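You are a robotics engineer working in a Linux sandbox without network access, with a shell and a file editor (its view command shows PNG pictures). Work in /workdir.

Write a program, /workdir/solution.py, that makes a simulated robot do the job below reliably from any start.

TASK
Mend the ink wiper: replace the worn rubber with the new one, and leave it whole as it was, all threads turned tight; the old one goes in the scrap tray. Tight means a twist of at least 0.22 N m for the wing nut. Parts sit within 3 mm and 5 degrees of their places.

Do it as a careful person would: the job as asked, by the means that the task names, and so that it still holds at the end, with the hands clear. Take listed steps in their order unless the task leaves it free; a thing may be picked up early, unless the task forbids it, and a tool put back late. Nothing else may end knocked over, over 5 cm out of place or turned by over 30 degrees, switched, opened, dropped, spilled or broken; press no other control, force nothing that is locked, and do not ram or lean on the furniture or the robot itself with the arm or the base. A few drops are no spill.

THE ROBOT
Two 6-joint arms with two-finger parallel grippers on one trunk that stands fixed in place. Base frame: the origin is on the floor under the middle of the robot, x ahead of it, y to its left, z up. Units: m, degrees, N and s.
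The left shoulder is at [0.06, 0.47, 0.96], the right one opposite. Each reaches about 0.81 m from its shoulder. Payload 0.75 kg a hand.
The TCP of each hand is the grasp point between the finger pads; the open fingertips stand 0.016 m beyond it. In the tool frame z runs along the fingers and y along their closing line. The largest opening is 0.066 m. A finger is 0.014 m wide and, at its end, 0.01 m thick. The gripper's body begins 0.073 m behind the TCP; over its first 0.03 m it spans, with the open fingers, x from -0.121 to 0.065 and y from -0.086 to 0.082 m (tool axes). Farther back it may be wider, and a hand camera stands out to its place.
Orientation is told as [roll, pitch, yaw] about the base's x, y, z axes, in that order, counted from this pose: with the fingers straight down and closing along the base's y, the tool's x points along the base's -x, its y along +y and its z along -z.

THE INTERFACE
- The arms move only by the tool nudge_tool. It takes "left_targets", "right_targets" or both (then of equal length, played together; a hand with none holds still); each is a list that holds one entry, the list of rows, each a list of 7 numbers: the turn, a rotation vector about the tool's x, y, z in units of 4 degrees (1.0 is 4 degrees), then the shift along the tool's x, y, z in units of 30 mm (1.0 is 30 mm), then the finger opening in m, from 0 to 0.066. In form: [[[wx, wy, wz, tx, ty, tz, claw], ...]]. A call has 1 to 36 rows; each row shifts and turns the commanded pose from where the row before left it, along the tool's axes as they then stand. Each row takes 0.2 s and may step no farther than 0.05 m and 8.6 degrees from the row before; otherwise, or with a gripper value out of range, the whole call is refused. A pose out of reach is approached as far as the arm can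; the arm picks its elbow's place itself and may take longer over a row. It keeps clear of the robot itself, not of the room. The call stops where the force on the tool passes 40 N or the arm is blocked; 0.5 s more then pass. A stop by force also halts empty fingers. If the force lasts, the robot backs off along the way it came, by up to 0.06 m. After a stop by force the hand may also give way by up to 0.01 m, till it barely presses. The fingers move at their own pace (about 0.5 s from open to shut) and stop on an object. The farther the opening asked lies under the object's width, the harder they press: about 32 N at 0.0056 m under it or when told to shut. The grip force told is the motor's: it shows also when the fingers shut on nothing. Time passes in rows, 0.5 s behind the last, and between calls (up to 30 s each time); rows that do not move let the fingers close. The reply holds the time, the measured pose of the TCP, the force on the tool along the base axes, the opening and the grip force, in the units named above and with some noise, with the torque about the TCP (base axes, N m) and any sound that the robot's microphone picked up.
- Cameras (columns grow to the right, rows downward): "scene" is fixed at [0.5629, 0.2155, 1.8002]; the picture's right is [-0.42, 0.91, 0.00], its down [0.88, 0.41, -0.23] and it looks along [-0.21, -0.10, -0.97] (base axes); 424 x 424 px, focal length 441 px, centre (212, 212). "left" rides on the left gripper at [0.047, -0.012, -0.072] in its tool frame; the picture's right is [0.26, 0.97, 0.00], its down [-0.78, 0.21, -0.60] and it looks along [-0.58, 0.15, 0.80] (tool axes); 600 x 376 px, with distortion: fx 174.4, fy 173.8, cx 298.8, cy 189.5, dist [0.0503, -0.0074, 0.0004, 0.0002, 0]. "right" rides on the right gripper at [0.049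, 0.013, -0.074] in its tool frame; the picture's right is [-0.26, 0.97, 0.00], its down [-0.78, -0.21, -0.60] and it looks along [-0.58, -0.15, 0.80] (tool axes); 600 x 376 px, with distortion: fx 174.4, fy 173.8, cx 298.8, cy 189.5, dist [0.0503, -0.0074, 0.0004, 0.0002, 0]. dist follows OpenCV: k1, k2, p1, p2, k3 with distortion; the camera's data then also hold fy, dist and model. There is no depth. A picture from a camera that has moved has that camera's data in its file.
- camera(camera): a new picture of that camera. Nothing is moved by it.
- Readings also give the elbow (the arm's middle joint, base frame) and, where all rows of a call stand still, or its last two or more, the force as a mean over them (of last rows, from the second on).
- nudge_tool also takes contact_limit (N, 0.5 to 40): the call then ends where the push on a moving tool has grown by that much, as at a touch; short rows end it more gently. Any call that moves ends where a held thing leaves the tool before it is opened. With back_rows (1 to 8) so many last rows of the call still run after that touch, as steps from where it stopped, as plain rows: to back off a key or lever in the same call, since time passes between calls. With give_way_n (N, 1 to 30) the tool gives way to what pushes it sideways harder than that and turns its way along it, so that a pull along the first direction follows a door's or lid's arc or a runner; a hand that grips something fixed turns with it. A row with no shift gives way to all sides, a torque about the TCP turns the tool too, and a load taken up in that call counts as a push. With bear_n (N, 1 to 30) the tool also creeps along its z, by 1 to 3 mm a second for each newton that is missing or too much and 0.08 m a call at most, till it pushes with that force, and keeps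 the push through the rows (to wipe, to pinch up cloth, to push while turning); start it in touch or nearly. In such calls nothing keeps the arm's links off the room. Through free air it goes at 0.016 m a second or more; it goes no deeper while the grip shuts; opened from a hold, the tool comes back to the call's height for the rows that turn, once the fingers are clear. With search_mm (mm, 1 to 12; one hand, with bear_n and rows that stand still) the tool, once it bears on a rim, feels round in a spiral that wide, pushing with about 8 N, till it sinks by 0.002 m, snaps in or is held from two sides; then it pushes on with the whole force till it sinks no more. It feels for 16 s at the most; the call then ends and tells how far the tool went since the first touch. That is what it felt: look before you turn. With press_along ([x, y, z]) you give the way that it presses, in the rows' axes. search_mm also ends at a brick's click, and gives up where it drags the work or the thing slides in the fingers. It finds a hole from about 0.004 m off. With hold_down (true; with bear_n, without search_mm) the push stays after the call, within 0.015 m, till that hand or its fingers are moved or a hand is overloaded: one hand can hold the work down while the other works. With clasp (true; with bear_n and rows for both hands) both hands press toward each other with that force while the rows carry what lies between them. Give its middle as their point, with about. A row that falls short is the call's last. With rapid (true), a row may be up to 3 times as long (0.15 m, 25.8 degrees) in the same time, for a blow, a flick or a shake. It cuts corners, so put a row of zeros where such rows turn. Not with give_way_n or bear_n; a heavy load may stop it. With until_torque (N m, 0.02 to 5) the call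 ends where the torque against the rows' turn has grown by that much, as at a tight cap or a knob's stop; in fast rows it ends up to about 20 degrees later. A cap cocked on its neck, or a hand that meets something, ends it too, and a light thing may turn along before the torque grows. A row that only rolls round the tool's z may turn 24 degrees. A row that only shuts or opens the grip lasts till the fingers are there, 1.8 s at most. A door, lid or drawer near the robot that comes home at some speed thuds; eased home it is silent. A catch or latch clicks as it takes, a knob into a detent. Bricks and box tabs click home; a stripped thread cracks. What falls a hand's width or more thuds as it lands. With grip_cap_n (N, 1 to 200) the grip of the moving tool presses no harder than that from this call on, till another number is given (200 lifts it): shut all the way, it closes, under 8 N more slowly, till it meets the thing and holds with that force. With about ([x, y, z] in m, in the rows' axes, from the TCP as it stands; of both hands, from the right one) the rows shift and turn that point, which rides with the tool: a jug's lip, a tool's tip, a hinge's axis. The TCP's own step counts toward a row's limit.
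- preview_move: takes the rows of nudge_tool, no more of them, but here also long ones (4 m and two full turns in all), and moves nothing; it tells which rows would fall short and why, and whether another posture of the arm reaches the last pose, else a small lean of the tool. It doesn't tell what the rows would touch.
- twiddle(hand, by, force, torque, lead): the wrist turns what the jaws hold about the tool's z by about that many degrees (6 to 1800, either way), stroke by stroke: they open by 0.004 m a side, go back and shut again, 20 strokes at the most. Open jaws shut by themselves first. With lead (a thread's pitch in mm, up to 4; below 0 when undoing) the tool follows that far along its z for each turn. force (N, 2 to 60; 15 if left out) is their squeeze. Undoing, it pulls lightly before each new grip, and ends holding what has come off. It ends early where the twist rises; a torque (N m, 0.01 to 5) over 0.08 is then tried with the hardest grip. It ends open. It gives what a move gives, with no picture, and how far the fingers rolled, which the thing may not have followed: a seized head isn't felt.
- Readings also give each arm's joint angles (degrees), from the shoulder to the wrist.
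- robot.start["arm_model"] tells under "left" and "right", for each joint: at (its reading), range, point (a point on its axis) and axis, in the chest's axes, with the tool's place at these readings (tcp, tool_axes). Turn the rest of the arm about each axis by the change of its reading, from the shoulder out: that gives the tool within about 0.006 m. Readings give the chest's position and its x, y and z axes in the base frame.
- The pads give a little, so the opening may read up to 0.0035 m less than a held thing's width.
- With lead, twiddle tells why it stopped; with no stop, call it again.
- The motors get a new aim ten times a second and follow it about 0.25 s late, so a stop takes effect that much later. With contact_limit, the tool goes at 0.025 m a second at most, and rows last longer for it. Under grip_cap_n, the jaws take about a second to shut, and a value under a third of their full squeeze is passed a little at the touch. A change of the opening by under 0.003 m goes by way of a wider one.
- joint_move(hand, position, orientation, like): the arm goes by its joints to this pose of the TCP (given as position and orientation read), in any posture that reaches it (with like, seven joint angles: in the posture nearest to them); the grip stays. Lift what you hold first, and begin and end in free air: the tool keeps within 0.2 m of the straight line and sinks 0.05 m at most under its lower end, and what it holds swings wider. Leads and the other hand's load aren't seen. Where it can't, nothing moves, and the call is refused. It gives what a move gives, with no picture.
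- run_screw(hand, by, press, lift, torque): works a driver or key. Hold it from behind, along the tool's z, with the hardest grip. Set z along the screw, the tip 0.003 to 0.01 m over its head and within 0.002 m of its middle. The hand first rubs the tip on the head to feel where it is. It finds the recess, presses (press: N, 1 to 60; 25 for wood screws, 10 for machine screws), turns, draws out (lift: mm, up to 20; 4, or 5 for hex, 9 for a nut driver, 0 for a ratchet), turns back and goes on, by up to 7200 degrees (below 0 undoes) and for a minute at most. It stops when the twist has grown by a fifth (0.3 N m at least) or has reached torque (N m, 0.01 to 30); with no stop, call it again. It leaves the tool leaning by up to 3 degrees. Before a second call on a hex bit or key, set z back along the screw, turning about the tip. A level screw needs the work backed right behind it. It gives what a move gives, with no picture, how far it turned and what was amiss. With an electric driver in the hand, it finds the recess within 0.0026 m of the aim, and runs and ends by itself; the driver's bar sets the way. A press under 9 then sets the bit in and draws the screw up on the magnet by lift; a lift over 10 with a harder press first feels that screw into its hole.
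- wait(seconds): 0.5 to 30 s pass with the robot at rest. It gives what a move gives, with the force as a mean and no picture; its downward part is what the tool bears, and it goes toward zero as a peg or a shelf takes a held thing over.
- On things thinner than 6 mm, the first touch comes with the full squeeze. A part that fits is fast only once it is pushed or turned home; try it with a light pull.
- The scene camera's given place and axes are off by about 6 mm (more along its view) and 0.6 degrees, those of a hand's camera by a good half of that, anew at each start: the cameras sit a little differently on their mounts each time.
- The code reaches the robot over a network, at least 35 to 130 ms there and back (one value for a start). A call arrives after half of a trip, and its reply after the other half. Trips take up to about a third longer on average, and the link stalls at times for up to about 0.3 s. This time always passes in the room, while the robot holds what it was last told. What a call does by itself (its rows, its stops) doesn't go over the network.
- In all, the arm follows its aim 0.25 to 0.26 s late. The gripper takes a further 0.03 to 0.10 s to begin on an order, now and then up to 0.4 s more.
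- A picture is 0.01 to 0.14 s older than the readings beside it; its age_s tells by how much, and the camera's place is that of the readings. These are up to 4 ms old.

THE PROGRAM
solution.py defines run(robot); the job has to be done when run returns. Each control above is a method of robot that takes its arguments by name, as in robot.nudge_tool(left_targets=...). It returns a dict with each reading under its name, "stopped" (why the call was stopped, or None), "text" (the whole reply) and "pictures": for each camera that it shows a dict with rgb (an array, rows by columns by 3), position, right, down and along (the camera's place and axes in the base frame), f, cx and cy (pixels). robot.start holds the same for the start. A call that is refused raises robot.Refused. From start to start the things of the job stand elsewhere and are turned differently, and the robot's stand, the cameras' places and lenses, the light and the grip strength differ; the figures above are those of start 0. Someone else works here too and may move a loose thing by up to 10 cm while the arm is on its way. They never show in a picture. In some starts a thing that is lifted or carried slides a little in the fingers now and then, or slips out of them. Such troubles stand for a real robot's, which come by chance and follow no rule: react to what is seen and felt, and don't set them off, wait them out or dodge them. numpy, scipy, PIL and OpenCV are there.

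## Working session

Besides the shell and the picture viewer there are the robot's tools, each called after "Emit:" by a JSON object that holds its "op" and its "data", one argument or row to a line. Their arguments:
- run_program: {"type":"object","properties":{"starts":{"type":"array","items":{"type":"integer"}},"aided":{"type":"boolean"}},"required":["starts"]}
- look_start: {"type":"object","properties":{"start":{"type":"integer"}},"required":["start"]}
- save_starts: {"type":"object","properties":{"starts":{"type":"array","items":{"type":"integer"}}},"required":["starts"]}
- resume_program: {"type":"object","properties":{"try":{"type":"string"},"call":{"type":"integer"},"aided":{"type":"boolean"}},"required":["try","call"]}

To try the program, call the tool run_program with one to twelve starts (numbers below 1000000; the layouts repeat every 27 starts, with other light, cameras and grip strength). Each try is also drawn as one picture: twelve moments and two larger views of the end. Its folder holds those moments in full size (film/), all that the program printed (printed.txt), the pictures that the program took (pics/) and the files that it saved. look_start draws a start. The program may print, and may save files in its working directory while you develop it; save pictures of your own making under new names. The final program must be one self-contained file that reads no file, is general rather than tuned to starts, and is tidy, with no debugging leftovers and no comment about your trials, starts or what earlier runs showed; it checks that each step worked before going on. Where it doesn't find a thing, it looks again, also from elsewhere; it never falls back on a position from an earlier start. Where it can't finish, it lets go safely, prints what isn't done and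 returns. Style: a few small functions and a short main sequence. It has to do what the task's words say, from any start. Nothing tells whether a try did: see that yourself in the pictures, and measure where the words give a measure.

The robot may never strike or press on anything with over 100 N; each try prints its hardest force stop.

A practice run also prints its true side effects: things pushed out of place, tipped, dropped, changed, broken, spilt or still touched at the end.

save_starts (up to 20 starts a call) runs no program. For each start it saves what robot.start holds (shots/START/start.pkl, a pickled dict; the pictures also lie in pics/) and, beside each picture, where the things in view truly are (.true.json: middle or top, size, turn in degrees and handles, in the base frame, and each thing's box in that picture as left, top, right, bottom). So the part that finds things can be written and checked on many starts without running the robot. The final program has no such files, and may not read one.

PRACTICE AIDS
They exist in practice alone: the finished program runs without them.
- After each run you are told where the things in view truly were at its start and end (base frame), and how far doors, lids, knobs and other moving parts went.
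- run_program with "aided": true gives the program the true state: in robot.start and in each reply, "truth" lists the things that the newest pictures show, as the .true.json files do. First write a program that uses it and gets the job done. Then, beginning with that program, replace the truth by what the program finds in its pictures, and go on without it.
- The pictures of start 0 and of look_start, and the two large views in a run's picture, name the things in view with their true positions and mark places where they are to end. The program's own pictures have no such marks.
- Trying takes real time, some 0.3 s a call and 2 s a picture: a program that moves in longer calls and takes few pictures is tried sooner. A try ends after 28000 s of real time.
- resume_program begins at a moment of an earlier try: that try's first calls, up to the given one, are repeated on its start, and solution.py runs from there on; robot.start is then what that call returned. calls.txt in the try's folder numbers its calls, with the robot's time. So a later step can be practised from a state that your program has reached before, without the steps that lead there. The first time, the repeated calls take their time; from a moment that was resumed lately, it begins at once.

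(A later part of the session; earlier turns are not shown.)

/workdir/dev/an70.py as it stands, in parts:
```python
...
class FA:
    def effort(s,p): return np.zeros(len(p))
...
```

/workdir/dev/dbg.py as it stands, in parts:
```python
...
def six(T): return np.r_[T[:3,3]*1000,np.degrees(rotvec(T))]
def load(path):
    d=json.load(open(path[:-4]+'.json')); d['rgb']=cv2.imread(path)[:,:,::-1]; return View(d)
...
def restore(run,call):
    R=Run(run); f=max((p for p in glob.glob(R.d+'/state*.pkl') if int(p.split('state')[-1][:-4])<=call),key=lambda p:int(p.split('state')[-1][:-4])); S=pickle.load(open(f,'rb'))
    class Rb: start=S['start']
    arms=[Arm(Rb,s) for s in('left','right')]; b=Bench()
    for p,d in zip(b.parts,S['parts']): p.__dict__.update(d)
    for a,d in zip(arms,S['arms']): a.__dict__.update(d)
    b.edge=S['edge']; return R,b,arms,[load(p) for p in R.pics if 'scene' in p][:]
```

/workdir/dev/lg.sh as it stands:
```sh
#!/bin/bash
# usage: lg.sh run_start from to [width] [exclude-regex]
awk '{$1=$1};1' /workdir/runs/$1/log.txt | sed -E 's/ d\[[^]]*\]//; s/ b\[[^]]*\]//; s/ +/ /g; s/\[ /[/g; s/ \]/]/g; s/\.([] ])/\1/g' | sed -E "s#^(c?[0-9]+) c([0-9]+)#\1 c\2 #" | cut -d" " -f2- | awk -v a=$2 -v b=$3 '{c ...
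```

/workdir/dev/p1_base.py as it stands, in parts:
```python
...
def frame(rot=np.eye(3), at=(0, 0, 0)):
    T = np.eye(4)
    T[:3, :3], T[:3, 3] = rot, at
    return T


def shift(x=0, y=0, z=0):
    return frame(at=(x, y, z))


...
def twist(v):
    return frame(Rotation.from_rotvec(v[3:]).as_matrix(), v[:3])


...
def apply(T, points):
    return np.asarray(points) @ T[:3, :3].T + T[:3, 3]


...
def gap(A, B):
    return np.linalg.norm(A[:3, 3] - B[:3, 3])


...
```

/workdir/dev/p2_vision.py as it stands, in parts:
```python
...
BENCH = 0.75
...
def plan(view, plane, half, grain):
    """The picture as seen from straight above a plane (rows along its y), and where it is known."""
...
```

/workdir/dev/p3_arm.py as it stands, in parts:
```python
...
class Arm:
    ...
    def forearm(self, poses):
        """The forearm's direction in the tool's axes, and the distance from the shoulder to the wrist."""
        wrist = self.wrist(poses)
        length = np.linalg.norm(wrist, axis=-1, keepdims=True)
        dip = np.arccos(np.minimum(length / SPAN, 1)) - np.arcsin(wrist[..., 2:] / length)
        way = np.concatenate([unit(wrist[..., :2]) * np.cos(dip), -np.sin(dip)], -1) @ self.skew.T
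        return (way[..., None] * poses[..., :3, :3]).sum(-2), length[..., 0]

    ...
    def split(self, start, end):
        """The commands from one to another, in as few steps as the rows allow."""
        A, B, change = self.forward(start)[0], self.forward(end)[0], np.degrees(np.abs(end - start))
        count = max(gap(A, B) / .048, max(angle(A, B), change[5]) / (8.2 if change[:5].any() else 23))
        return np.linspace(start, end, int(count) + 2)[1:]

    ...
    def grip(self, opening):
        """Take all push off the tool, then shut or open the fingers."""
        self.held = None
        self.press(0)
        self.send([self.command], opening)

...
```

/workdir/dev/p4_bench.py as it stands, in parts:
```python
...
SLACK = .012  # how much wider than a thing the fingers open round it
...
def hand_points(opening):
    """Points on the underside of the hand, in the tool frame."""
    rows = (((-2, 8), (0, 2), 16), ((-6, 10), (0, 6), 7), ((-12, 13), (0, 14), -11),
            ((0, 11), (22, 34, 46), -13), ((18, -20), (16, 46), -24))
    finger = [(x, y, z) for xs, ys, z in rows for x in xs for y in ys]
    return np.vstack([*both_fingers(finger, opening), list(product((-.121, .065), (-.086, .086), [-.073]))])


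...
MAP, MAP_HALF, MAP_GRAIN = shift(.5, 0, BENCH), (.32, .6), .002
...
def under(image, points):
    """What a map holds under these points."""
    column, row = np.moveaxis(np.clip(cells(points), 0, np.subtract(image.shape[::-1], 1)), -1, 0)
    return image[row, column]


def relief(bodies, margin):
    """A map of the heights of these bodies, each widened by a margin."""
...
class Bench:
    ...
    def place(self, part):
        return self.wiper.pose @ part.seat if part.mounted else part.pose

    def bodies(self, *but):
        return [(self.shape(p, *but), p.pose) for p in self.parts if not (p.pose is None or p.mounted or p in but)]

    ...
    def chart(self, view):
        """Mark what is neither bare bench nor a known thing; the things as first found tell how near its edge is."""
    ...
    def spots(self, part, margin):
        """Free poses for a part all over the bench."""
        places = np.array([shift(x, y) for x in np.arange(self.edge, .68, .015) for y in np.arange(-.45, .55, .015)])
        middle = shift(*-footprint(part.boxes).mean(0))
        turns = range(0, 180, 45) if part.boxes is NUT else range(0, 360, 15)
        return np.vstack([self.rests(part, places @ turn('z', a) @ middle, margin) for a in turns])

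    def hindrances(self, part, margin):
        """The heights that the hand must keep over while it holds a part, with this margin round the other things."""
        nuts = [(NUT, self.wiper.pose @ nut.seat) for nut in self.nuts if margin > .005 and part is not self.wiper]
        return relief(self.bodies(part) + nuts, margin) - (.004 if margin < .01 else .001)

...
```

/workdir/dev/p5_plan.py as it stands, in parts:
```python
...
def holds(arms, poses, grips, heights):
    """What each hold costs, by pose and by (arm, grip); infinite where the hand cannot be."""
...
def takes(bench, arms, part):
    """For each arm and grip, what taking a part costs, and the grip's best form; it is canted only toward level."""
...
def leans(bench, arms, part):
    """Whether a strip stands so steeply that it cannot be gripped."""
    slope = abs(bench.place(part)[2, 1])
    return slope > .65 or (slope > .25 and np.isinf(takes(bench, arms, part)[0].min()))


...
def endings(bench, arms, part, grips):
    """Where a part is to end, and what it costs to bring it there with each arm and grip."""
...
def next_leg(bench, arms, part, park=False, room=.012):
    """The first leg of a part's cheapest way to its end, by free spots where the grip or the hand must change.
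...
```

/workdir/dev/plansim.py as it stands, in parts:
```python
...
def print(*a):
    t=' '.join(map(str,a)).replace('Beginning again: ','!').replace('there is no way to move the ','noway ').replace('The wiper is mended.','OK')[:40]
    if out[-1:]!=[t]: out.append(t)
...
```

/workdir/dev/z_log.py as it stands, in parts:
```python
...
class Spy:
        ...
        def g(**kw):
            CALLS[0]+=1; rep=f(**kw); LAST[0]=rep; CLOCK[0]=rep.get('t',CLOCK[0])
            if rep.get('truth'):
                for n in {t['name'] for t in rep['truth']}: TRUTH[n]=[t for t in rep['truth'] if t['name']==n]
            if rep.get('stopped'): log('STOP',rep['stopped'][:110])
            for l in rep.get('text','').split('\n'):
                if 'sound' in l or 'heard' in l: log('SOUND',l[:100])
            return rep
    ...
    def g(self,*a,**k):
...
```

Emit:
{"op": "run_program", "data": {
  "starts": [272,275,279,288],
  "aided": true
}}

```text
start 272: the program ran to its end; ended at 1630 s after 1454 calls; force stops 0; side effects: none; picture: runs/035_start272/film.png
truly, at the start (base frame, m): wiper handle middle [0.485, 0.014, 0.767], turned -114.0 degrees; new rubber middle [0.527, 0.165, 0.761], turned 179.0 degrees; clamp bar middle [0.463, 0.024, 0.772], turned -114.0 degrees; wing nut middle [0.486, 0.074, 0.785], turned -114.0 degrees; wing nut middle [0.441, -0.026, 0.785], turned -114.0 degrees; worn rubber middle [0.453, 0.029, 0.764], turned -114.0 degrees; tray top [0.481, -0.182, 0.754], turned -81.0 degrees; spares board middle [0.432, 0.28, 0.759], turned -89.0 degrees; scrap tray middle [0.481, -0.182, 0.765], turned -81.0 degrees; rubber band middle [0.508, -0.381, 0.751], turned -90.0 degrees
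truly, at the end (base frame, m): wiper handle middle [0.491, 0.012, 0.767], turned -111.0 degrees; new rubber middle [0.459, 0.026, 0.764], turned -111.0 degrees; clamp bar middle [0.47, 0.022, 0.772], turned -111.0 degrees; wing nut middle [0.49, 0.072, 0.785], turned -49.0 degrees; wing nut middle [0.45, -0.03, 0.785], turned 70.0 degrees; worn rubber middle [0.478, -0.185, 0.758], turned -171.0 degrees; tray top [0.481, -0.182, 0.754], turned -81.0 degrees; cardboard sheet middle [0.425, -0.54, 0.752], turned -90.0 degrees; masking tape wad middle [0.482, -0.515, 0.758], turned -115.0 degrees; bottle cap middle [0.604, -0.553, 0.89], turned -162.0 degrees; cardboard disc middle [0.533, -0.51, 0.751], turned -90.0 degrees; rubber band middle [0.53, -0.455, 0.754], turned -90.0 degrees; rubber band middle [0.532, -0.451, 0.752], turned -90.0 degrees; rubber band middle [0.508, -0.381, 0.751], turned -90.0 degrees; rubber band middle [0.536, -0.563, 0.752], turned -90.0 degrees; rubber band middle [0.539, -0.45, 0.755], turned -90.0 degrees
Beginning again: the fingers did not close on the new rubber
Beginning again: the left arm was stopped: stopped in row 5 (left hand): the held thing left the tool; the commanded pose is now the measured one
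The wiper is mended.

start 275: the program ran to its end; ended at 1286 s after 1022 calls; force stops 0; side effects: none; picture: runs/035_start275/film.png
truly, at the start (base frame, m): wiper handle middle [0.568, 0.133, 0.767], turned -88.0 degrees; new rubber middle [0.444, 0.167, 0.754], turned 103.0 degrees; clamp bar middle [0.545, 0.132, 0.772], turned -88.0 degrees; wing nut middle [0.543, 0.187, 0.785], turned -88.0 degrees; wing nut middle [0.547, 0.078, 0.785], turned -88.0 degrees; worn rubber middle [0.533, 0.132, 0.764], turned -88.0 degrees; tray top [0.515, -0.12, 0.754], turned -95.0 degrees; scrap tray middle [0.515, -0.12, 0.765], turned -95.0 degrees; spares board middle [0.487, 0.402, 0.759], turned -93.0 degrees
truly, at the end (base frame, m): wiper handle middle [0.52, 0.19, 0.767], turned -77.0 degrees; new rubber middle [0.444, 0.167, 0.754], turned 103.0 degrees; clamp bar middle [0.547, 0.014, 0.754], turned -16.0 degrees; wing nut middle [0.467, 0.372, 0.767], turned -2.0 degrees; wing nut middle [0.604, 0.177, 0.759], turned 84.0 degrees; worn rubber middle [0.486, 0.181, 0.764], turned -77.0 degrees; tray top [0.515, -0.12, 0.754], turned -95.0 degrees; cardboard sheet middle [0.475, -0.44, 0.752], turned -90.0 degrees; spares board middle [0.487, 0.402, 0.759], turned -93.0 degrees; masking tape wad middle [0.594, -0.479, 0.759], turned -138.0 degrees
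Beginning again: there is no way to move the worn rubber
Beginning again: there is no way to move the worn rubber
Beginning again: there is no way to move the worn rubber
Beginning again: the wing nut is not where it was
Beginning again: there is no way to move the worn rubber
Beginning again: there is no way to move the worn rubber
Beginning again: there is no way to move the worn rubber
Beginning again: the wing nut is not where it was
Beginning again: there is no way to move the worn rubber
Beginning again: there is no way to move the worn rubber
Stopped: the work on the worn rubber keeps failing. Not done: remove worn rubber, fit new rubber, fit clamp bar, fasten wing nut, fasten wing nut, throw_out worn rubber, put_back wiper

start 279: the program ran to its end; ended at 1530 s after 1277 calls; force stops 0; side effects: none; picture: runs/035_start279/film.png
truly, at the start (base frame, m): wiper handle middle [0.522, 0.055, 0.767], turned -130.0 degrees; new rubber middle [0.591, 0.28, 0.768], turned 166.0 degrees; clamp bar middle [0.503, 0.07, 0.772], turned -130.0 degrees; wing nut middle [0.539, 0.113, 0.785], turned -130.0 degrees; wing nut middle [0.468, 0.028, 0.785], turned -130.0 degrees; worn rubber middle [0.495, 0.077, 0.764], turned -130.0 degrees; tray top [0.578, -0.169, 0.754], turned -104.0 degrees; spares board middle [0.551, 0.331, 0.759], turned -87.0 degrees; scrap tray middle [0.578, -0.169, 0.765], turned -104.0 degrees
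truly, at the end (base frame, m): wiper handle middle [0.478, 0.009, 0.767], turned -84.0 degrees; new rubber middle [0.591, 0.28, 0.768], turned 166.0 degrees; clamp bar middle [0.556, 0.098, 0.754], turned -89.0 degrees; wing nut middle [0.468, 0.479, 0.759], turned -3.0 degrees; wing nut middle [0.571, -0.053, 0.759], turned 123.0 degrees; worn rubber middle [0.579, -0.174, 0.758], turned 165.0 degrees; tray top [0.578, -0.169, 0.754], turned -104.0 degrees; cardboard sheet middle [0.525, -0.49, 0.752], turned -90.0 degrees; masking tape wad middle [0.582, -0.465, 0.758], turned -115.0 degrees; spares board middle [0.551, 0.331, 0.759], turned -87.0 degrees
Beginning again: something holds the right hand back
Beginning again: there is no way to move the new rubber
Beginning again: there is no way to move the new rubber
Beginning again: there is no way to move the new rubber
Beginning again: there is no way to move the new rubber
Beginning again: there is no way to move the new rubber
Beginning again: there is no way to move the new rubber
Beginning again: there is no way to move the new rubber
Beginning again: there is no way to move the new rubber
Beginning again: there is no way to move the new rubber
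Beginning again: there is no way to move the new rubber
Stopped: the work on the new rubber keeps failing. Not done: fit new rubber, fit clamp bar, fasten wing nut, fasten wing nut, throw_out worn rubber, put_back wiper

start 288: the program ran to its end; ended at 1831 s after 1705 calls; force stops 0; side effects: none; picture: runs/035_start288/film.png
truly, at the start (base frame, m): wiper handle middle [0.426, -0.118, 0.767], turned -103.0 degrees; new rubber middle [0.371, 0.15, 0.769], turned -117.0 degrees; clamp bar middle [0.403, -0.113, 0.772], turned -103.0 degrees; wing nut middle [0.415, -0.059, 0.785], turned -103.0 degrees; wing nut middle [0.391, -0.166, 0.785], turned -103.0 degrees; worn rubber middle [0.392, -0.11, 0.764], turned -103.0 degrees; tray top [0.399, -0.327, 0.754], turned -73.0 degrees; spares board middle [0.404, 0.185, 0.759], turned -96.0 degrees; scrap tray middle [0.399, -0.327, 0.765], turned -73.0 degrees; rubber band middle [0.459, -0.481, 0.751], turned -90.0 degrees; jar lid middle [0.564, -0.526, 0.813], turned -90.0 degrees; foam offcut middle [0.635, 0.194, 0.752]; rubber band middle [0.489, -0.55, 0.755], turned -90.0 degrees; rubber band middle [0.488, -0.549, 0.751], turned -90.0 degrees; rubber band middle [0.482, -0.551, 0.752], turned -90.0 degrees; rubber band middle [0.48, -0.555, 0.754], turned -90.0 degrees
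truly, at the end (base frame, m): wiper handle middle [0.428, -0.121, 0.767], turned -102.0 degrees; new rubber middle [0.393, -0.113, 0.764], turned -102.0 degrees; clamp bar middle [0.405, -0.115, 0.772], turned -102.0 degrees; wing nut middle [0.416, -0.062, 0.785], turned 127.0 degrees; wing nut middle [0.394, -0.17, 0.785], turned 82.0 degrees; worn rubber middle [0.396, -0.328, 0.758], turned -163.0 degrees; tray top [0.399, -0.327, 0.754], turned -73.0 degrees; cardboard sheet middle [0.375, -0.64, 0.752], turned -90.0 degrees; masking tape wad middle [0.432, -0.615, 0.758], turned -115.0 degrees; rubber band middle [0.459, -0.481, 0.751], turned -90.0 degrees; bottle cap middle [0.554, -0.653, 0.89], turned -162.0 degrees; rubber band middle [0.48, -0.555, 0.754], turned -90.0 degrees; rubber band middle [0.482, -0.551, 0.752], turned -90.0 degrees; rubber band middle [0.489, -0.55, 0.755], turned -90.0 degrees; rubber band middle [0.488, -0.549, 0.751], turned -90.0 degrees; cardboard disc middle [0.483, -0.61, 0.751], turned -90.0 degrees
Beginning again: the new rubber does not go over the studs
Beginning again: the new rubber does not go over the studs
The wiper is mended.
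```

```bash
cd /workdir/dev; ./lg.sh 035_start275 0 9999 140 | grep -E "=====|leg |TROUBLE|true_up|mount|tight" | head -70
```

```text
c0  ===== true_up wiper
c12  mount [2.7 -0.4 -3.3 0 0.3 -0] 0.96
c22  mount [3.9 2.4 -2.8 0.1 -0.2 0.2] 0.88
c26  true_up -> [11.1 2 0.7 2.8 1.3 2.4] [12.1 -7.1 0.1 -3.5 -0.6 3.1] board [490 403.9 -93] spares[487 402 759]y-93.0t0 edge 0.402
c26  ===== put_by wing nut0
c27  wiper_leg left g0.4 [-51 -28.2 0 0 0 8]
c29  wiper_leg left g0.4 [-51.1 -28 0 0 0 8]
c238  leg left g0.0 [476.9 375 758 0] False
c256  ===== put_by wing nut1
c431  leg left g0.0 [431.9 30 750 0] False
c450  ===== put_by clamp bar
c455  leg left g0.8 [641.9 150 750 -60] False
c484  leg left g0.8 [551.9 30 750 0] False
c512  ===== remove worn rubber
c523  tight spots
c525  tight spots
c534  leg left g0.6 [611.9 180 750 90] False
c570  leg left g0.6 [611.9 180 750 90] False
c602  tight spots
c604  tight spots
c613  leg left g1.1 [476.9 15 750 -30] False
c663  leg left g1.1 [476.9 15 750 -30] False
c692  tight spots
c694  tight spots
c705  leg left g1.1 [626.9 75 750 45] False
c709  TROUBLE the wing nut is not where it was
c735  tight spots
c737  tight spots
c746  leg left g1.1 [536.9 15 750 -15] False
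c778  leg left g1.1 [551.9 15 750 -15] False
c817  tight spots
c819  tight spots
c828  leg left g1.1 [476.9 15 750 -30] False
c854  leg left g1.1 [476.9 15 750 -30] False
c888  tight spots
c890  tight spots
c901  leg left g0.6 [536.9 45 750 45] False
c905  TROUBLE the wing nut is not where it was
c932  tight spots
c934  tight spots
c943  leg left g1.1 [551.9 15 750 -15] False
c972  leg left g1.1 [551.9 15 750 -15] False
c1010  tight spots
c1012  tight spots
```

```bash
cd /workdir/dev; ./lg.sh 035_start279 0 9999 140 | grep -E "=====|leg |TROUBLE|true_up|mount|tight" | head -70
```

```text
c0  ===== true_up wiper
c12  mount [-1.1 2.3 2.4 0.1 0.3 0.2] 0.94
c22  mount [0.7 0.3 0.8 -0.1 -0 0.1] 0.88
c26  true_up -> [-10.4 1.1 -1 -0.2 -2.9 0.7] [-8.4 5.1 -0.4 0.1 1.7 -4.9] board [531.7 334 -88] spares[551 331 759]y-87.0t0 edge 0.427
c26  ===== put_by wing nut0
c27  wiper_leg left g3.8 [76.9 -13.8 0 0 0 40]
c29  wiper_leg right g1.1 [76.9 -13.7 0 0 0 40]
c62  TROUBLE something holds the right hand back
c279  leg left g0.0 [502 165 750 0] False
c297  ===== put_by wing nut1
c468  leg right g0.0 [457 -255 750 0] False
c486  ===== put_by clamp bar
c489  wiper_leg left g1.1 [20 10.1 0 0 0 8]
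c491  wiper_leg left g1.1 [19.8 10.4 0 0 0 8]
c540  leg left g1.1 [622 165 750 0] False
c579  leg left g1.1 [622 165 750 0] False
c607  ===== remove worn rubber
c614  leg right g0.8 [564 -173.7 758 165.5] True
c650  leg right g0.8 [564 -173.7 758 165.5] True
c676  ===== fit new rubber
c681  tight spots
c690  leg left g1.1 [607 90 750 -30] False
c737  leg left g1.1 [607 90 750 -30] False
c766  tight spots
c775  leg left g1.4 [622 150 750 0] False
c817  leg left g1.4 [622 150 750 0] False
c846  tight spots
c855  leg right g1.1 [577 -30 750 135] False
c880  leg right g1.1 [562 -45 750 135] False
c908  tight spots
c917  leg right g1.1 [472 -255 750 0] False
c942  leg right g1.1 [472 -255 750 0] False
c965  tight spots
c974  leg left g1.1 [607 75 750 -30] False
c1006  leg left g1.1 [547 105 750 -90] False
c1035  tight spots
c1044  leg right g1.1 [577 -30 750 135] False
c1070  leg right g1.1 [562 -45 750 135] False
c1098  tight spots
c1107  leg right g1.1 [472 -255 750 0] False
c1130  leg right g1.1 [472 -255 750 0] False
c1154  tight spots
c1163  leg left g0.0 [457 480 750 0] False
c1188  leg left g0.0 [457 480 750 0] False
c1208  tight spots
c1217  leg right g1.1 [577 -30 750 135] False
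c1238  leg right g1.1 [562 -45 750 135] False
c1267  tight spots
```

```bash
cd /workdir/dev; ./lg.sh 035_start279 676 684 170; ./lg.sh 035_start279 26 66 170 ; cat > an82.py <<'E'
exec(open('dbg.py').read())
run,call,name=sys.argv[1],int(sys.argv[2]),sys.argv[3]
R,b,arms,scenes=restore(run,call)
part=getattr(b,name)
sc=[p for p in R.pics if 'scene' in p]; 
v=load(sc[int(sys.argv[4])]); b.chart(v)
if len(sys.argv)>5: part.pose=twist(np.r_[np.array(eval(sys.argv[5]))[:3]/1000,np.radians(eval(sys.argv[5])[3:])])
for p in b.parts: print(p.name,six(b.place(p)),p.mounted)
print([six(frame(a.skew,a.offset)) for a in arms],b.edge)
first,opt=takes(b,arms,part); print('takes',[(o[0].side[0],round(o[1].cost,1),round(c,1)) for c,o in zip(first,opt) if np.isfinite(c)][:12])
grips=[f[0] for f in part.grips]
goals,ends=endings(b,arms,part,grips); e=ends.min(0); print('ends',[(i//len(grips),i%len(grips),round(c,1)) for i,c in enumerate(e) if np.isfinite(c)][:20])
for room in(.012,.004): print('spots',len(b.spots(part,room)))
tools=np.array([b.place(part)@g.pose for g in grips])
for a in arms: print(a.side,'len',a.forearm(shift(z=.03)@tools)[1].min(),'finite',np.isfinite(a.effort(tools)).sum())
im=np.clip(plan(v,MAP,MAP_HALF,MAP_GRAIN)[0][:,:,::-1],0,255).astype(np.uint8).copy(); im[b.clutter]=im[b.clutter]//2+np.array([120,0,0],np.uint8)
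for bx,p in b.bodies(): cv2.drawContours(im,cv2.findContours((relief([(bx,p)],0)>BENCH).astype(np.uint8),1,1)[0],-1,(0,255,255),1)
cv2.imwrite(f'a_{run}.png',im[::-1])
E
python an82.py 035_start279 676 new 8; python an82.py 035_start275 512 worn 5; python -c "
import cv2,numpy as np
cv2.imwrite('a.png',cv2.resize(np.hstack([cv2.imread(f'a_035_start{s}.png') for s in (279,275)]),None,fx=1.5,fy=1.5))"
```

```text
c676  locate worn rubber [-1.8 4.4 -5.6 -0.9 -0.2 -1.5] s0.97 n211 k1 [564.6 -178.4 752.4 164] worn[579 -174 758]y165.0t0
c676  locate scrap tray [-1 0 -0.3 -0.7 0.6 0] s0.76 n294 k2 [565.9 -162.3 749.7 -14.5] scrap[578 -169 765]y-104.0t0
c676  relate -> False [202.5 100.5 2.5 -0.7 1.8 -111.6] true [203.3 100.9 8 -111]t0
c676  ===== fit new rubber
c676  survey
c679  examine new rubber
c681  locate new rubber [0.7 2.5 5.6 16.6 -1.7 1.5] s0.97 n262 k5 [574.2 271.7 767.6 163.9] new[591 280 768]y166.0t15
c681  relate -> False [-244.5 154.5 17.6 9.2 -17.2 -109.3] true [-246.9 160.5 18 -110]t15
c681  tight spots
c681  free_hands
c26  true_up -> [-10.4 1.1 -1 -0.2 -2.9 0.7] [-8.4 5.1 -0.4 0.1 1.7 -4.9] board [531.7 334 -88] spares[551 331 759]y-87.0t0 edge 0.427
c26  ===== put_by wing nut0
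c26  survey
c27  wiper_leg left g3.8 [76.9 -13.8 0 0 0 40]
c27  examine wiper
c29  locate wiper [0.5 0.9 0.9 0.2 -0.1 -0.1] s0.94 n341 k2
c29  wiper_leg right g1.1 [76.9 -13.7 0 0 0 40]
c29  take right wiper g1.1
c33  locate wiper [0.9 1.2 1.7 1.9 -0.3 -0.3] s0.97 n205 k2
c35  locate wiper [0 -1.1 0.5 -0 0 0.1] s0.92 n177 k2
c45  creep 62.4>36.6 of 36.7 [1.1 0.1 -0.2] tilt0.9
c48  closed w25.3 [15 0.5 36]
c54  creep 36.0>48.1 of 46.0 [-0.8 -0.4 0.1] tilt0.5
c55  regard [0 -0.4 0.8 0.1 -0.2 -0.1] s0.95 n92 k4 rel [-0.4 0.5 11.7 -0.1 -0.7 -0.3] true
c56  lay right
c62  TROUBLE something holds the right hand back
c62  free_hands
wiper [444.59  13.17 750.     0.     0.   -84.35] False
scrap tray [ 565.9  -162.26  750.      0.      0.    -14.46] False
new rubber [575.66 273.89 762.     0.     0.   164.  ] False
spares board [531.73 333.96 750.     0.     0.   -88.  ] False
worn rubber [ 564.56 -178.43  752.52   -0.88   -2.18  163.99] False
clamp bar [618.91 155.18 747.21  -1.42   1.58  -1.63] False
wing nut [502.11 161.13 750.     0.     0.     0.6 ] False
wing nut [ 456.19 -256.23  750.      0.      0.     -2.84] False
[array([-10.39,   1.13,  -0.09,  -0.13,  -0.49,   0.73]), array([-8.39,  5.09, -0.8 ,  0.33,  2.36, -4.96])] 0.4270388380967566
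takes [('l', 1.7, np.float64(0.8)), ('l', 2.1, np.float64(1.0)), ('l', 2.5, np.float64(1.2)), ('l', 2.8, np.float64(1.4)), ('l', 2.0, np.float64(1.5)), ('l', 2.4, np.float64(1.2)), ('l', 2.8, np.float64(1.4)), ('l', 3.1, np.float64(1.5)), ('l', 2.0, np.float64(1.0)), ('l', 2.4, np.float64(1.2)), ('l', 2.8, np.float64(1.4)), ('l', 3.1, np.float64(1.5))]
ends [(0, 2, np.float64(0.8)), (0, 4, np.float64(1.2)), (0, 6, np.float64(1.7)), (0, 9, np.float64(1.3)), (0, 12, np.float64(1.8)), (0, 14, np.float64(1.6)), (0, 16, np.float64(2.1)), (0, 19, np.float64(1.3)), (1, 3, np.float64(1.4)), (1, 5, np.float64(1.2)), (1, 7, np.float64(1.7)), (1, 8, np.float64(1.7)), (1, 13, np.float64(2.2)), (1, 15, np.float64(1.9)), (1, 17, np.float64(2.1)), (1, 18, np.float64(1.7))]
spots 660
spots 934
left len 0.4101596254868132 finite 32
right len 0.8683593756170049 finite 0
wiper [510.97 188.2  750.     0.     0.   -75.17] False
scrap tray [ 522. -124.  750.    0.    0.   -6.] False
new rubber [443.68 162.44 762.     0.     0.   102.  ] False
spares board [490.   403.93 750.    -0.    -0.   -93.  ] False
worn rubber [510.97 188.2  760.     0.     0.   -75.17] True
clamp bar [551.52  23.89 746.4   -0.91   2.41  -0.7 ] False
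wing nut [479.1  373.15 758.     0.     0.    -0.55] False
wing nut [430.11  29.53 750.     0.     0.     0.  ] False
[array([11.14,  2.04, -3.15,  1.36,  2.57,  2.34]), array([12.14, -7.12,  0.13, -3.53, -0.55,  3.12])] 0.4018809165529276
takes []
ends [(1, 0, np.float64(0.1)), (1, 1, np.float64(0.1)), (1, 2, np.float64(0.2)), (1, 3, np.float64(0.2)), (1, 4, np.float64(0.4)), (1, 5, np.float64(0.4)), (1, 6, np.float64(0.6)), (1, 7, np.float64(0.6)), (1, 8, np.float64(0.3)), (1, 9, np.float64(0.2)), (1, 10, np.float64(0.3)), (1, 11, np.float64(0.3)), (1, 12, np.float64(0.4)), (1, 13, np.float64(0.4)), (1, 14, np.float64(0.6)), (1, 15, np.float64(0.6)), (1, 16, np.float64(0.7)), (1, 17, np.float64(0.7)), (1, 18, np.float64(0.4)), (1, 19, np.float64(0.4))]
spots 14
spots 58
left len 0.4083052456187097 finite 74
right len 0.6833160213436255 finite 0
```

View /workdir/dev/a.png

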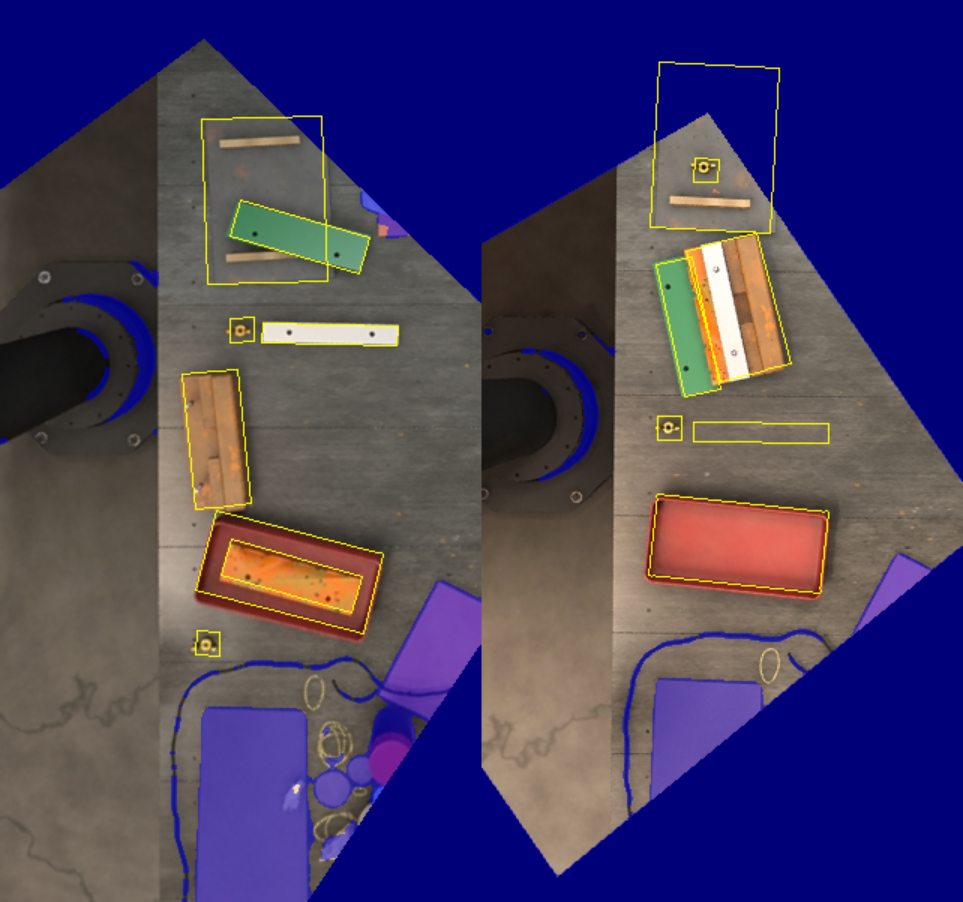

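```bash
cd /workdir/dev; cat >> an82.py <<'E'
if run=='035_start279':
    s=R.at(681); sh,p,vp=s['found'][0]; part.pose=p; print(six(p),'slope',p[2,1],p[2,0])
    first,opt=takes(b,arms,part); print('takes',[(o[0].side[0],six(o[1].pose)[:3].round(0).tolist(),round(o[1].cost,1),round(float(c),1)) for c,o in zip(first,opt) if np.isfinite(c)][:12], leans(b,arms,part))
    here=p; forms=sum(part.grips,[]); 
    for g in part.grips[0]+part.grips[1]:
        t=here@g.pose; pts=apply(t,hand_points(g.width+SLACK)); h=b.hindrances(part,.003); d=pts[:,2]-under(h,pts)
        print(round(g.cost,1),round(t[2,1],2),round(float(arms[0].effort(t)),1),(d.min()*1000).round(1),((pts[d.argmin()]-(0,0,BENCH))*1000).round(0),end=' | ')
E
python an82.py 035_start279 676 new 8 | tail -3
```

```text
[574.25 271.68 767.63   5.82  23.45 163.87] slope 0.28440576258888645 0.03330841732017941
takes [('l', [7.0, -12.0, 17.0], 0.0, 0.1), ('l', [10.0, -12.0, 18.0], 0.4, 0.2), ('l', [13.0, -12.0, 19.0], 0.8, 0.4), ('l', [15.0, -12.0, 19.0], 1.1, 0.6), ('l', [-8.0, -12.0, 17.0], 0.3, 0.8), ('l', [-5.0, -12.0, 18.0], 0.7, 0.3), ('l', [-2.0, -12.0, 19.0], 1.1, 0.6), ('l', [-0.0, -12.0, 19.0], 1.4, 0.7), ('l', [22.0, -12.0, 17.0], 0.3, 0.2), ('l', [25.0, -12.0, 18.0], 0.7, 0.4), ('l', [28.0, -12.0, 19.0], 1.1, 0.6), ('l', [30.0, -12.0, 19.0], 1.4, 0.7)] False
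0.0 0.28 inf 1.1 [599. 310.   5.] | 1.7 0.28 inf 4.0 [600. 311.   8.] | 0.7 0.17 inf 2.0 [600. 311.   6.] | 2.4 0.17 inf 5.0 [600. 311.   9.] | 0.7 0.4 inf -5.3 [598. 307.  -1.] | 2.4 0.4 inf -2.6 [599. 308.   1.] | 1.4 0.04 inf -3.7 [574. 252.  10.] | 3.0 0.04 inf -0.7 [574. 252.  13.] | 1.4 0.51 1.3 -11.1 [597. 303.  -7.] | 3.0 0.51 1.3 -8.5 [598. 305.  -5.] | 2.1 -0.08 inf -10.3 [574. 253.   4.] | 3.8 -0.08 inf -7.3 [574. 253.   7.] | 2.1 0.61 1.3 -20.0 [612. 349. -16.] | 3.8 0.61 1.3 -17.6 [613. 350. -14.] | 2.8 -0.2 inf -16.8 [574. 253.  -3.] | 4.5 -0.2 inf -13.8 [574. 253.   0.] | 2.8 0.7 1.3 -30.3 [610. 342. -26.] | 4.5 0.7 1.4 -28.2 [611. 344. -24.] | 3.5 -0.32 inf -22.8 [584. 254.  -9.] | 5.2 -0.32 inf -20.0 [584. 253.  -6.] | 3.5 0.78 1.4 -39.4 [608. 335. -35.] | 5.2 0.78 1.5 -37.5 [608. 337. -34.] | 0.0 -0.28 0.1 1.8 [580. 315.   6.] | 1.7 -0.28 0.1 4.7 [580. 316.   9.] | 0.7 -0.4 0.1 -4.7 [579. 312.  -1.] | 2.4 -0.4 0.1 -1.9 [580. 313.   2.] | 0.7 -0.17 0.1 2.7 [580. 316.   7.] | 2.4 -0.17 0.1 5.7 [581. 316.  10.] | 1.4 -0.51 0.1 -10.5 [578. 308.  -6.] | 3.0 -0.51 0.1 -7.9 [578. 310.  -4.] | 1.4 -0.04 0.1 -3.4 [564. 254.  11.] | 3.0 -0.04 0.1 -0.4 [564. 254.  14.] | 2.1 -0.61 0.2 -19.1 [588. 355. -15.] | 3.8 -0.61 0.2 -16.8 [588. 357. -13.] | 2.1 0.08 0.2 -10.1 [564. 254.   4.] | 3.8 0.08 0.2 -7.1 [564. 253.   7.] | 2.8 -0.7 0.3 -29.5 [586. 349. -25.] | 4.5 -0.7 0.3 -27.3 [586. 351. -23.] | 2.8 0.2 0.3 -16.4 [564. 256.  -2.] | 4.5 0.2 0.3 -13.5 [564. 255.   0.] | 3.5 -0.78 0.4 -38.6 [584. 341. -35.] | 5.2 -0.78 0.4 -36.7 [584. 344. -33.] | 3.5 0.32 0.4 -22.2 [565. 259.  -8.] | 5.2 0.32 0.4 -19.3 [565. 259.  -5.] | 
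```

```bash
cd /workdir/dev; cat >> an82.py <<'E'
    print()
    for k,f in enumerate(sorted(sc,key=lambda p:int(p.split('/')[-1].split('_')[0]))[6:11]):
        b.chart(load(f))
        try: l=next_leg(b,arms,part); print(f[-14:],l.arm.side,l.grip.cost,six(l.goal),l.last)
        except Exception as e: print(f[-14:],repr(e))
E
python an82.py 035_start279 676 new 8 | tail -5; ./lg.sh 035_start279 766 777 170; ./lg.sh 035_start279 840 847 170
```

```text
/537_scene.png NoWay('there is no way to move the new rubber')
/661_scene.png NoWay('there is no way to move the new rubber')
/731_scene.png NoWay('there is no way to move the new rubber')
/740_scene.png NoWay('there is no way to move the new rubber')
/827_scene.png NoWay('there is no way to move the new rubber')
c766  locate new rubber [0 -0.2 -0.5 -0.3 0.1 0] s0.97 n264 k5 [574.2 271.8 767.1 164] new[591 280 768]y166.0t15
c766  relate -> False [-244.6 154.4 17.1 9.1 -16.8 -109.3] true [-246.9 160.5 18 -110]t15
c766  tight spots
c766  free_hands
c770  survey
c773  examine clamp bar
c775  locate clamp bar [0.4 0.4 0 0.1 0 0] s1.00 n180 k1 [602.2 83.9 748.2 -31.2] clamp[615 79 754]y-31.0t0
c775  relate -> False [-54.8 163.8 -1.8 -1 1.8 53.1] true [-55.3 167.3 4 53]t0
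c775  leg left g1.4 [622 150 750 0] False
c775  take left clamp bar g1.4
c777  locate clamp bar [0.6 6.5 -2.4 1 -0.2 0.7] s1.00 n211 k1 [606 89.2 745.7 -30.5] clamp[615 79 754]y-31.0t0
c840  creep 13.6>29.4 of 29.6 [1.1 -1.4 -0.2] tilt1.0
c841  examine clamp bar
c844  locate clamp bar [-4.7 -9.9 -1.5 -0.5 2.2 -2.4] s0.96 n199 k1 [617.4 140.1 748.5 -2.4] clamp[631 136 754]y-2.0t0
c844  relate -> False [-109.3 184.4 -1.5 -2.1 1.4 81.9] true [-110.3 189.2 4 82]t0
c844  examine new rubber
c846  locate new rubber [-0 0.2 0.2 0.1 -0.1 0] s0.97 n256 k5 [574.2 271.6 767.4 163.9] new[591 280 768]y166.0t15
c846  relate -> False [-244.5 154.4 17.4 9.1 -16.9 -109.3] true [-246.9 160.5 18 -110]t15
c846  tight spots
c846  free_hands
```

```bash
cd /workdir/dev; cat >> an82.py <<'E'
    print('finite first',np.flatnonzero(np.isfinite(first)).tolist())
    goals,ends=endings(b,arms,part,grips); print('finite ends',np.flatnonzero(np.isfinite(ends.min(0))).tolist())
    spots=b.spots(part,.012); bt=holds(arms,spots,grips,b.hindrances(part,.008)); print(len(spots),'left spots by grip',np.isfinite(bt[:,:20]).sum(0),'right',np.isfinite(bt[:,80:100]).sum(0))
    ok=np.isfinite(bt[:,np.isfinite(first)]).any(1); e=np.isfinite(bt[:,np.isfinite(ends.min(0))]).any(1); print(ok.sum(),e.sum(),(ok&e).sum())
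    print(np.array([six(s)[[0,1,5]] for s in spots[ok]])[::6].round(0).tolist()); print(np.array([six(s)[[0,1,5]] for s in spots[e]])[::3].round(0).tolist())
E
python an82.py 035_start279 676 new 8 | tail -8
```

```text
/740_scene.png NoWay('there is no way to move the new rubber')
/827_scene.png NoWay('there is no way to move the new rubber')
finite first [1, 3, 5, 7, 11, 13, 15, 17, 21, 23, 25, 27, 33, 35, 37, 41, 43, 45, 47, 49, 53, 55, 57, 58, 61, 63, 65, 67, 69, 73, 75, 77, 78]
finite ends [2, 4, 6, 9, 12, 14, 16, 19, 83, 85, 87, 88, 93, 95, 97, 98]
660 left spots by grip [0 0 0 0 0 0 1 1 0 0 0 0 0 0 0 0 0 0 0 0] right [0 0 0 0 0 0 0 0 0 0 0 0 0 0 0 0 0 0 0 0]
42 1 0
[[551.0, 27.0, 105.0], [582.0, 24.0, 120.0], [599.0, -8.0, 135.0], [616.0, 5.0, 150.0], [619.0, 19.0, 165.0], [634.0, 64.0, 165.0], [622.0, 49.0, 180.0]]
[[607.0, 102.0, 0.0]]
```

```bash
cd /workdir/dev; cat simhook.py; cat > mkinit.py <<'E'
exec(open('dbg.py').read())
import re
INIT=[]
for d in sorted(glob.glob('../runs/02[7-9]_*')+glob.glob('../runs/03*_*')):
    try:
        fs=sorted(glob.glob(d+'/state*.pkl'),key=lambda p:int(p.split('state')[-1][:-4])); S=pickle.load(open(fs[1],'rb')); assert S['step']==2
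        shots=pickle.load(open(d+'/shots.pkl','rb')); new=None
        for s in shots:
            for f,(sh,p,vp) in zip(s['fits'],s['found']):
                if f[1]=='new rubber' and f[0]=='locate' and new is None: new=p
        if new is None or gap(new,S['parts'][2]['pose'])>.03: continue
        sc=sorted(glob.glob(d+'/pics/*_scene.png'),key=lambda p:int(p.split('/')[-1].split('_')[0]))[1]
        start=int(d.split('start')[-1]); INIT.append(dict(run=d.split('/')[-1],layout=start%27,state=fs[1],new=new,scene=sc))
    except Exception as e: pass
pickle.dump(INIT,open('init.pkl','wb')); print(len(INIT),np.bincount([i['layout'] for i in INIT],minlength=27))
E
python mkinit.py
```

```text
56 [1 2 2 2 2 3 2 4 1 2 2 2 2 3 2 2 2 2 3 2 2 1 2 2 2 2 2]
```

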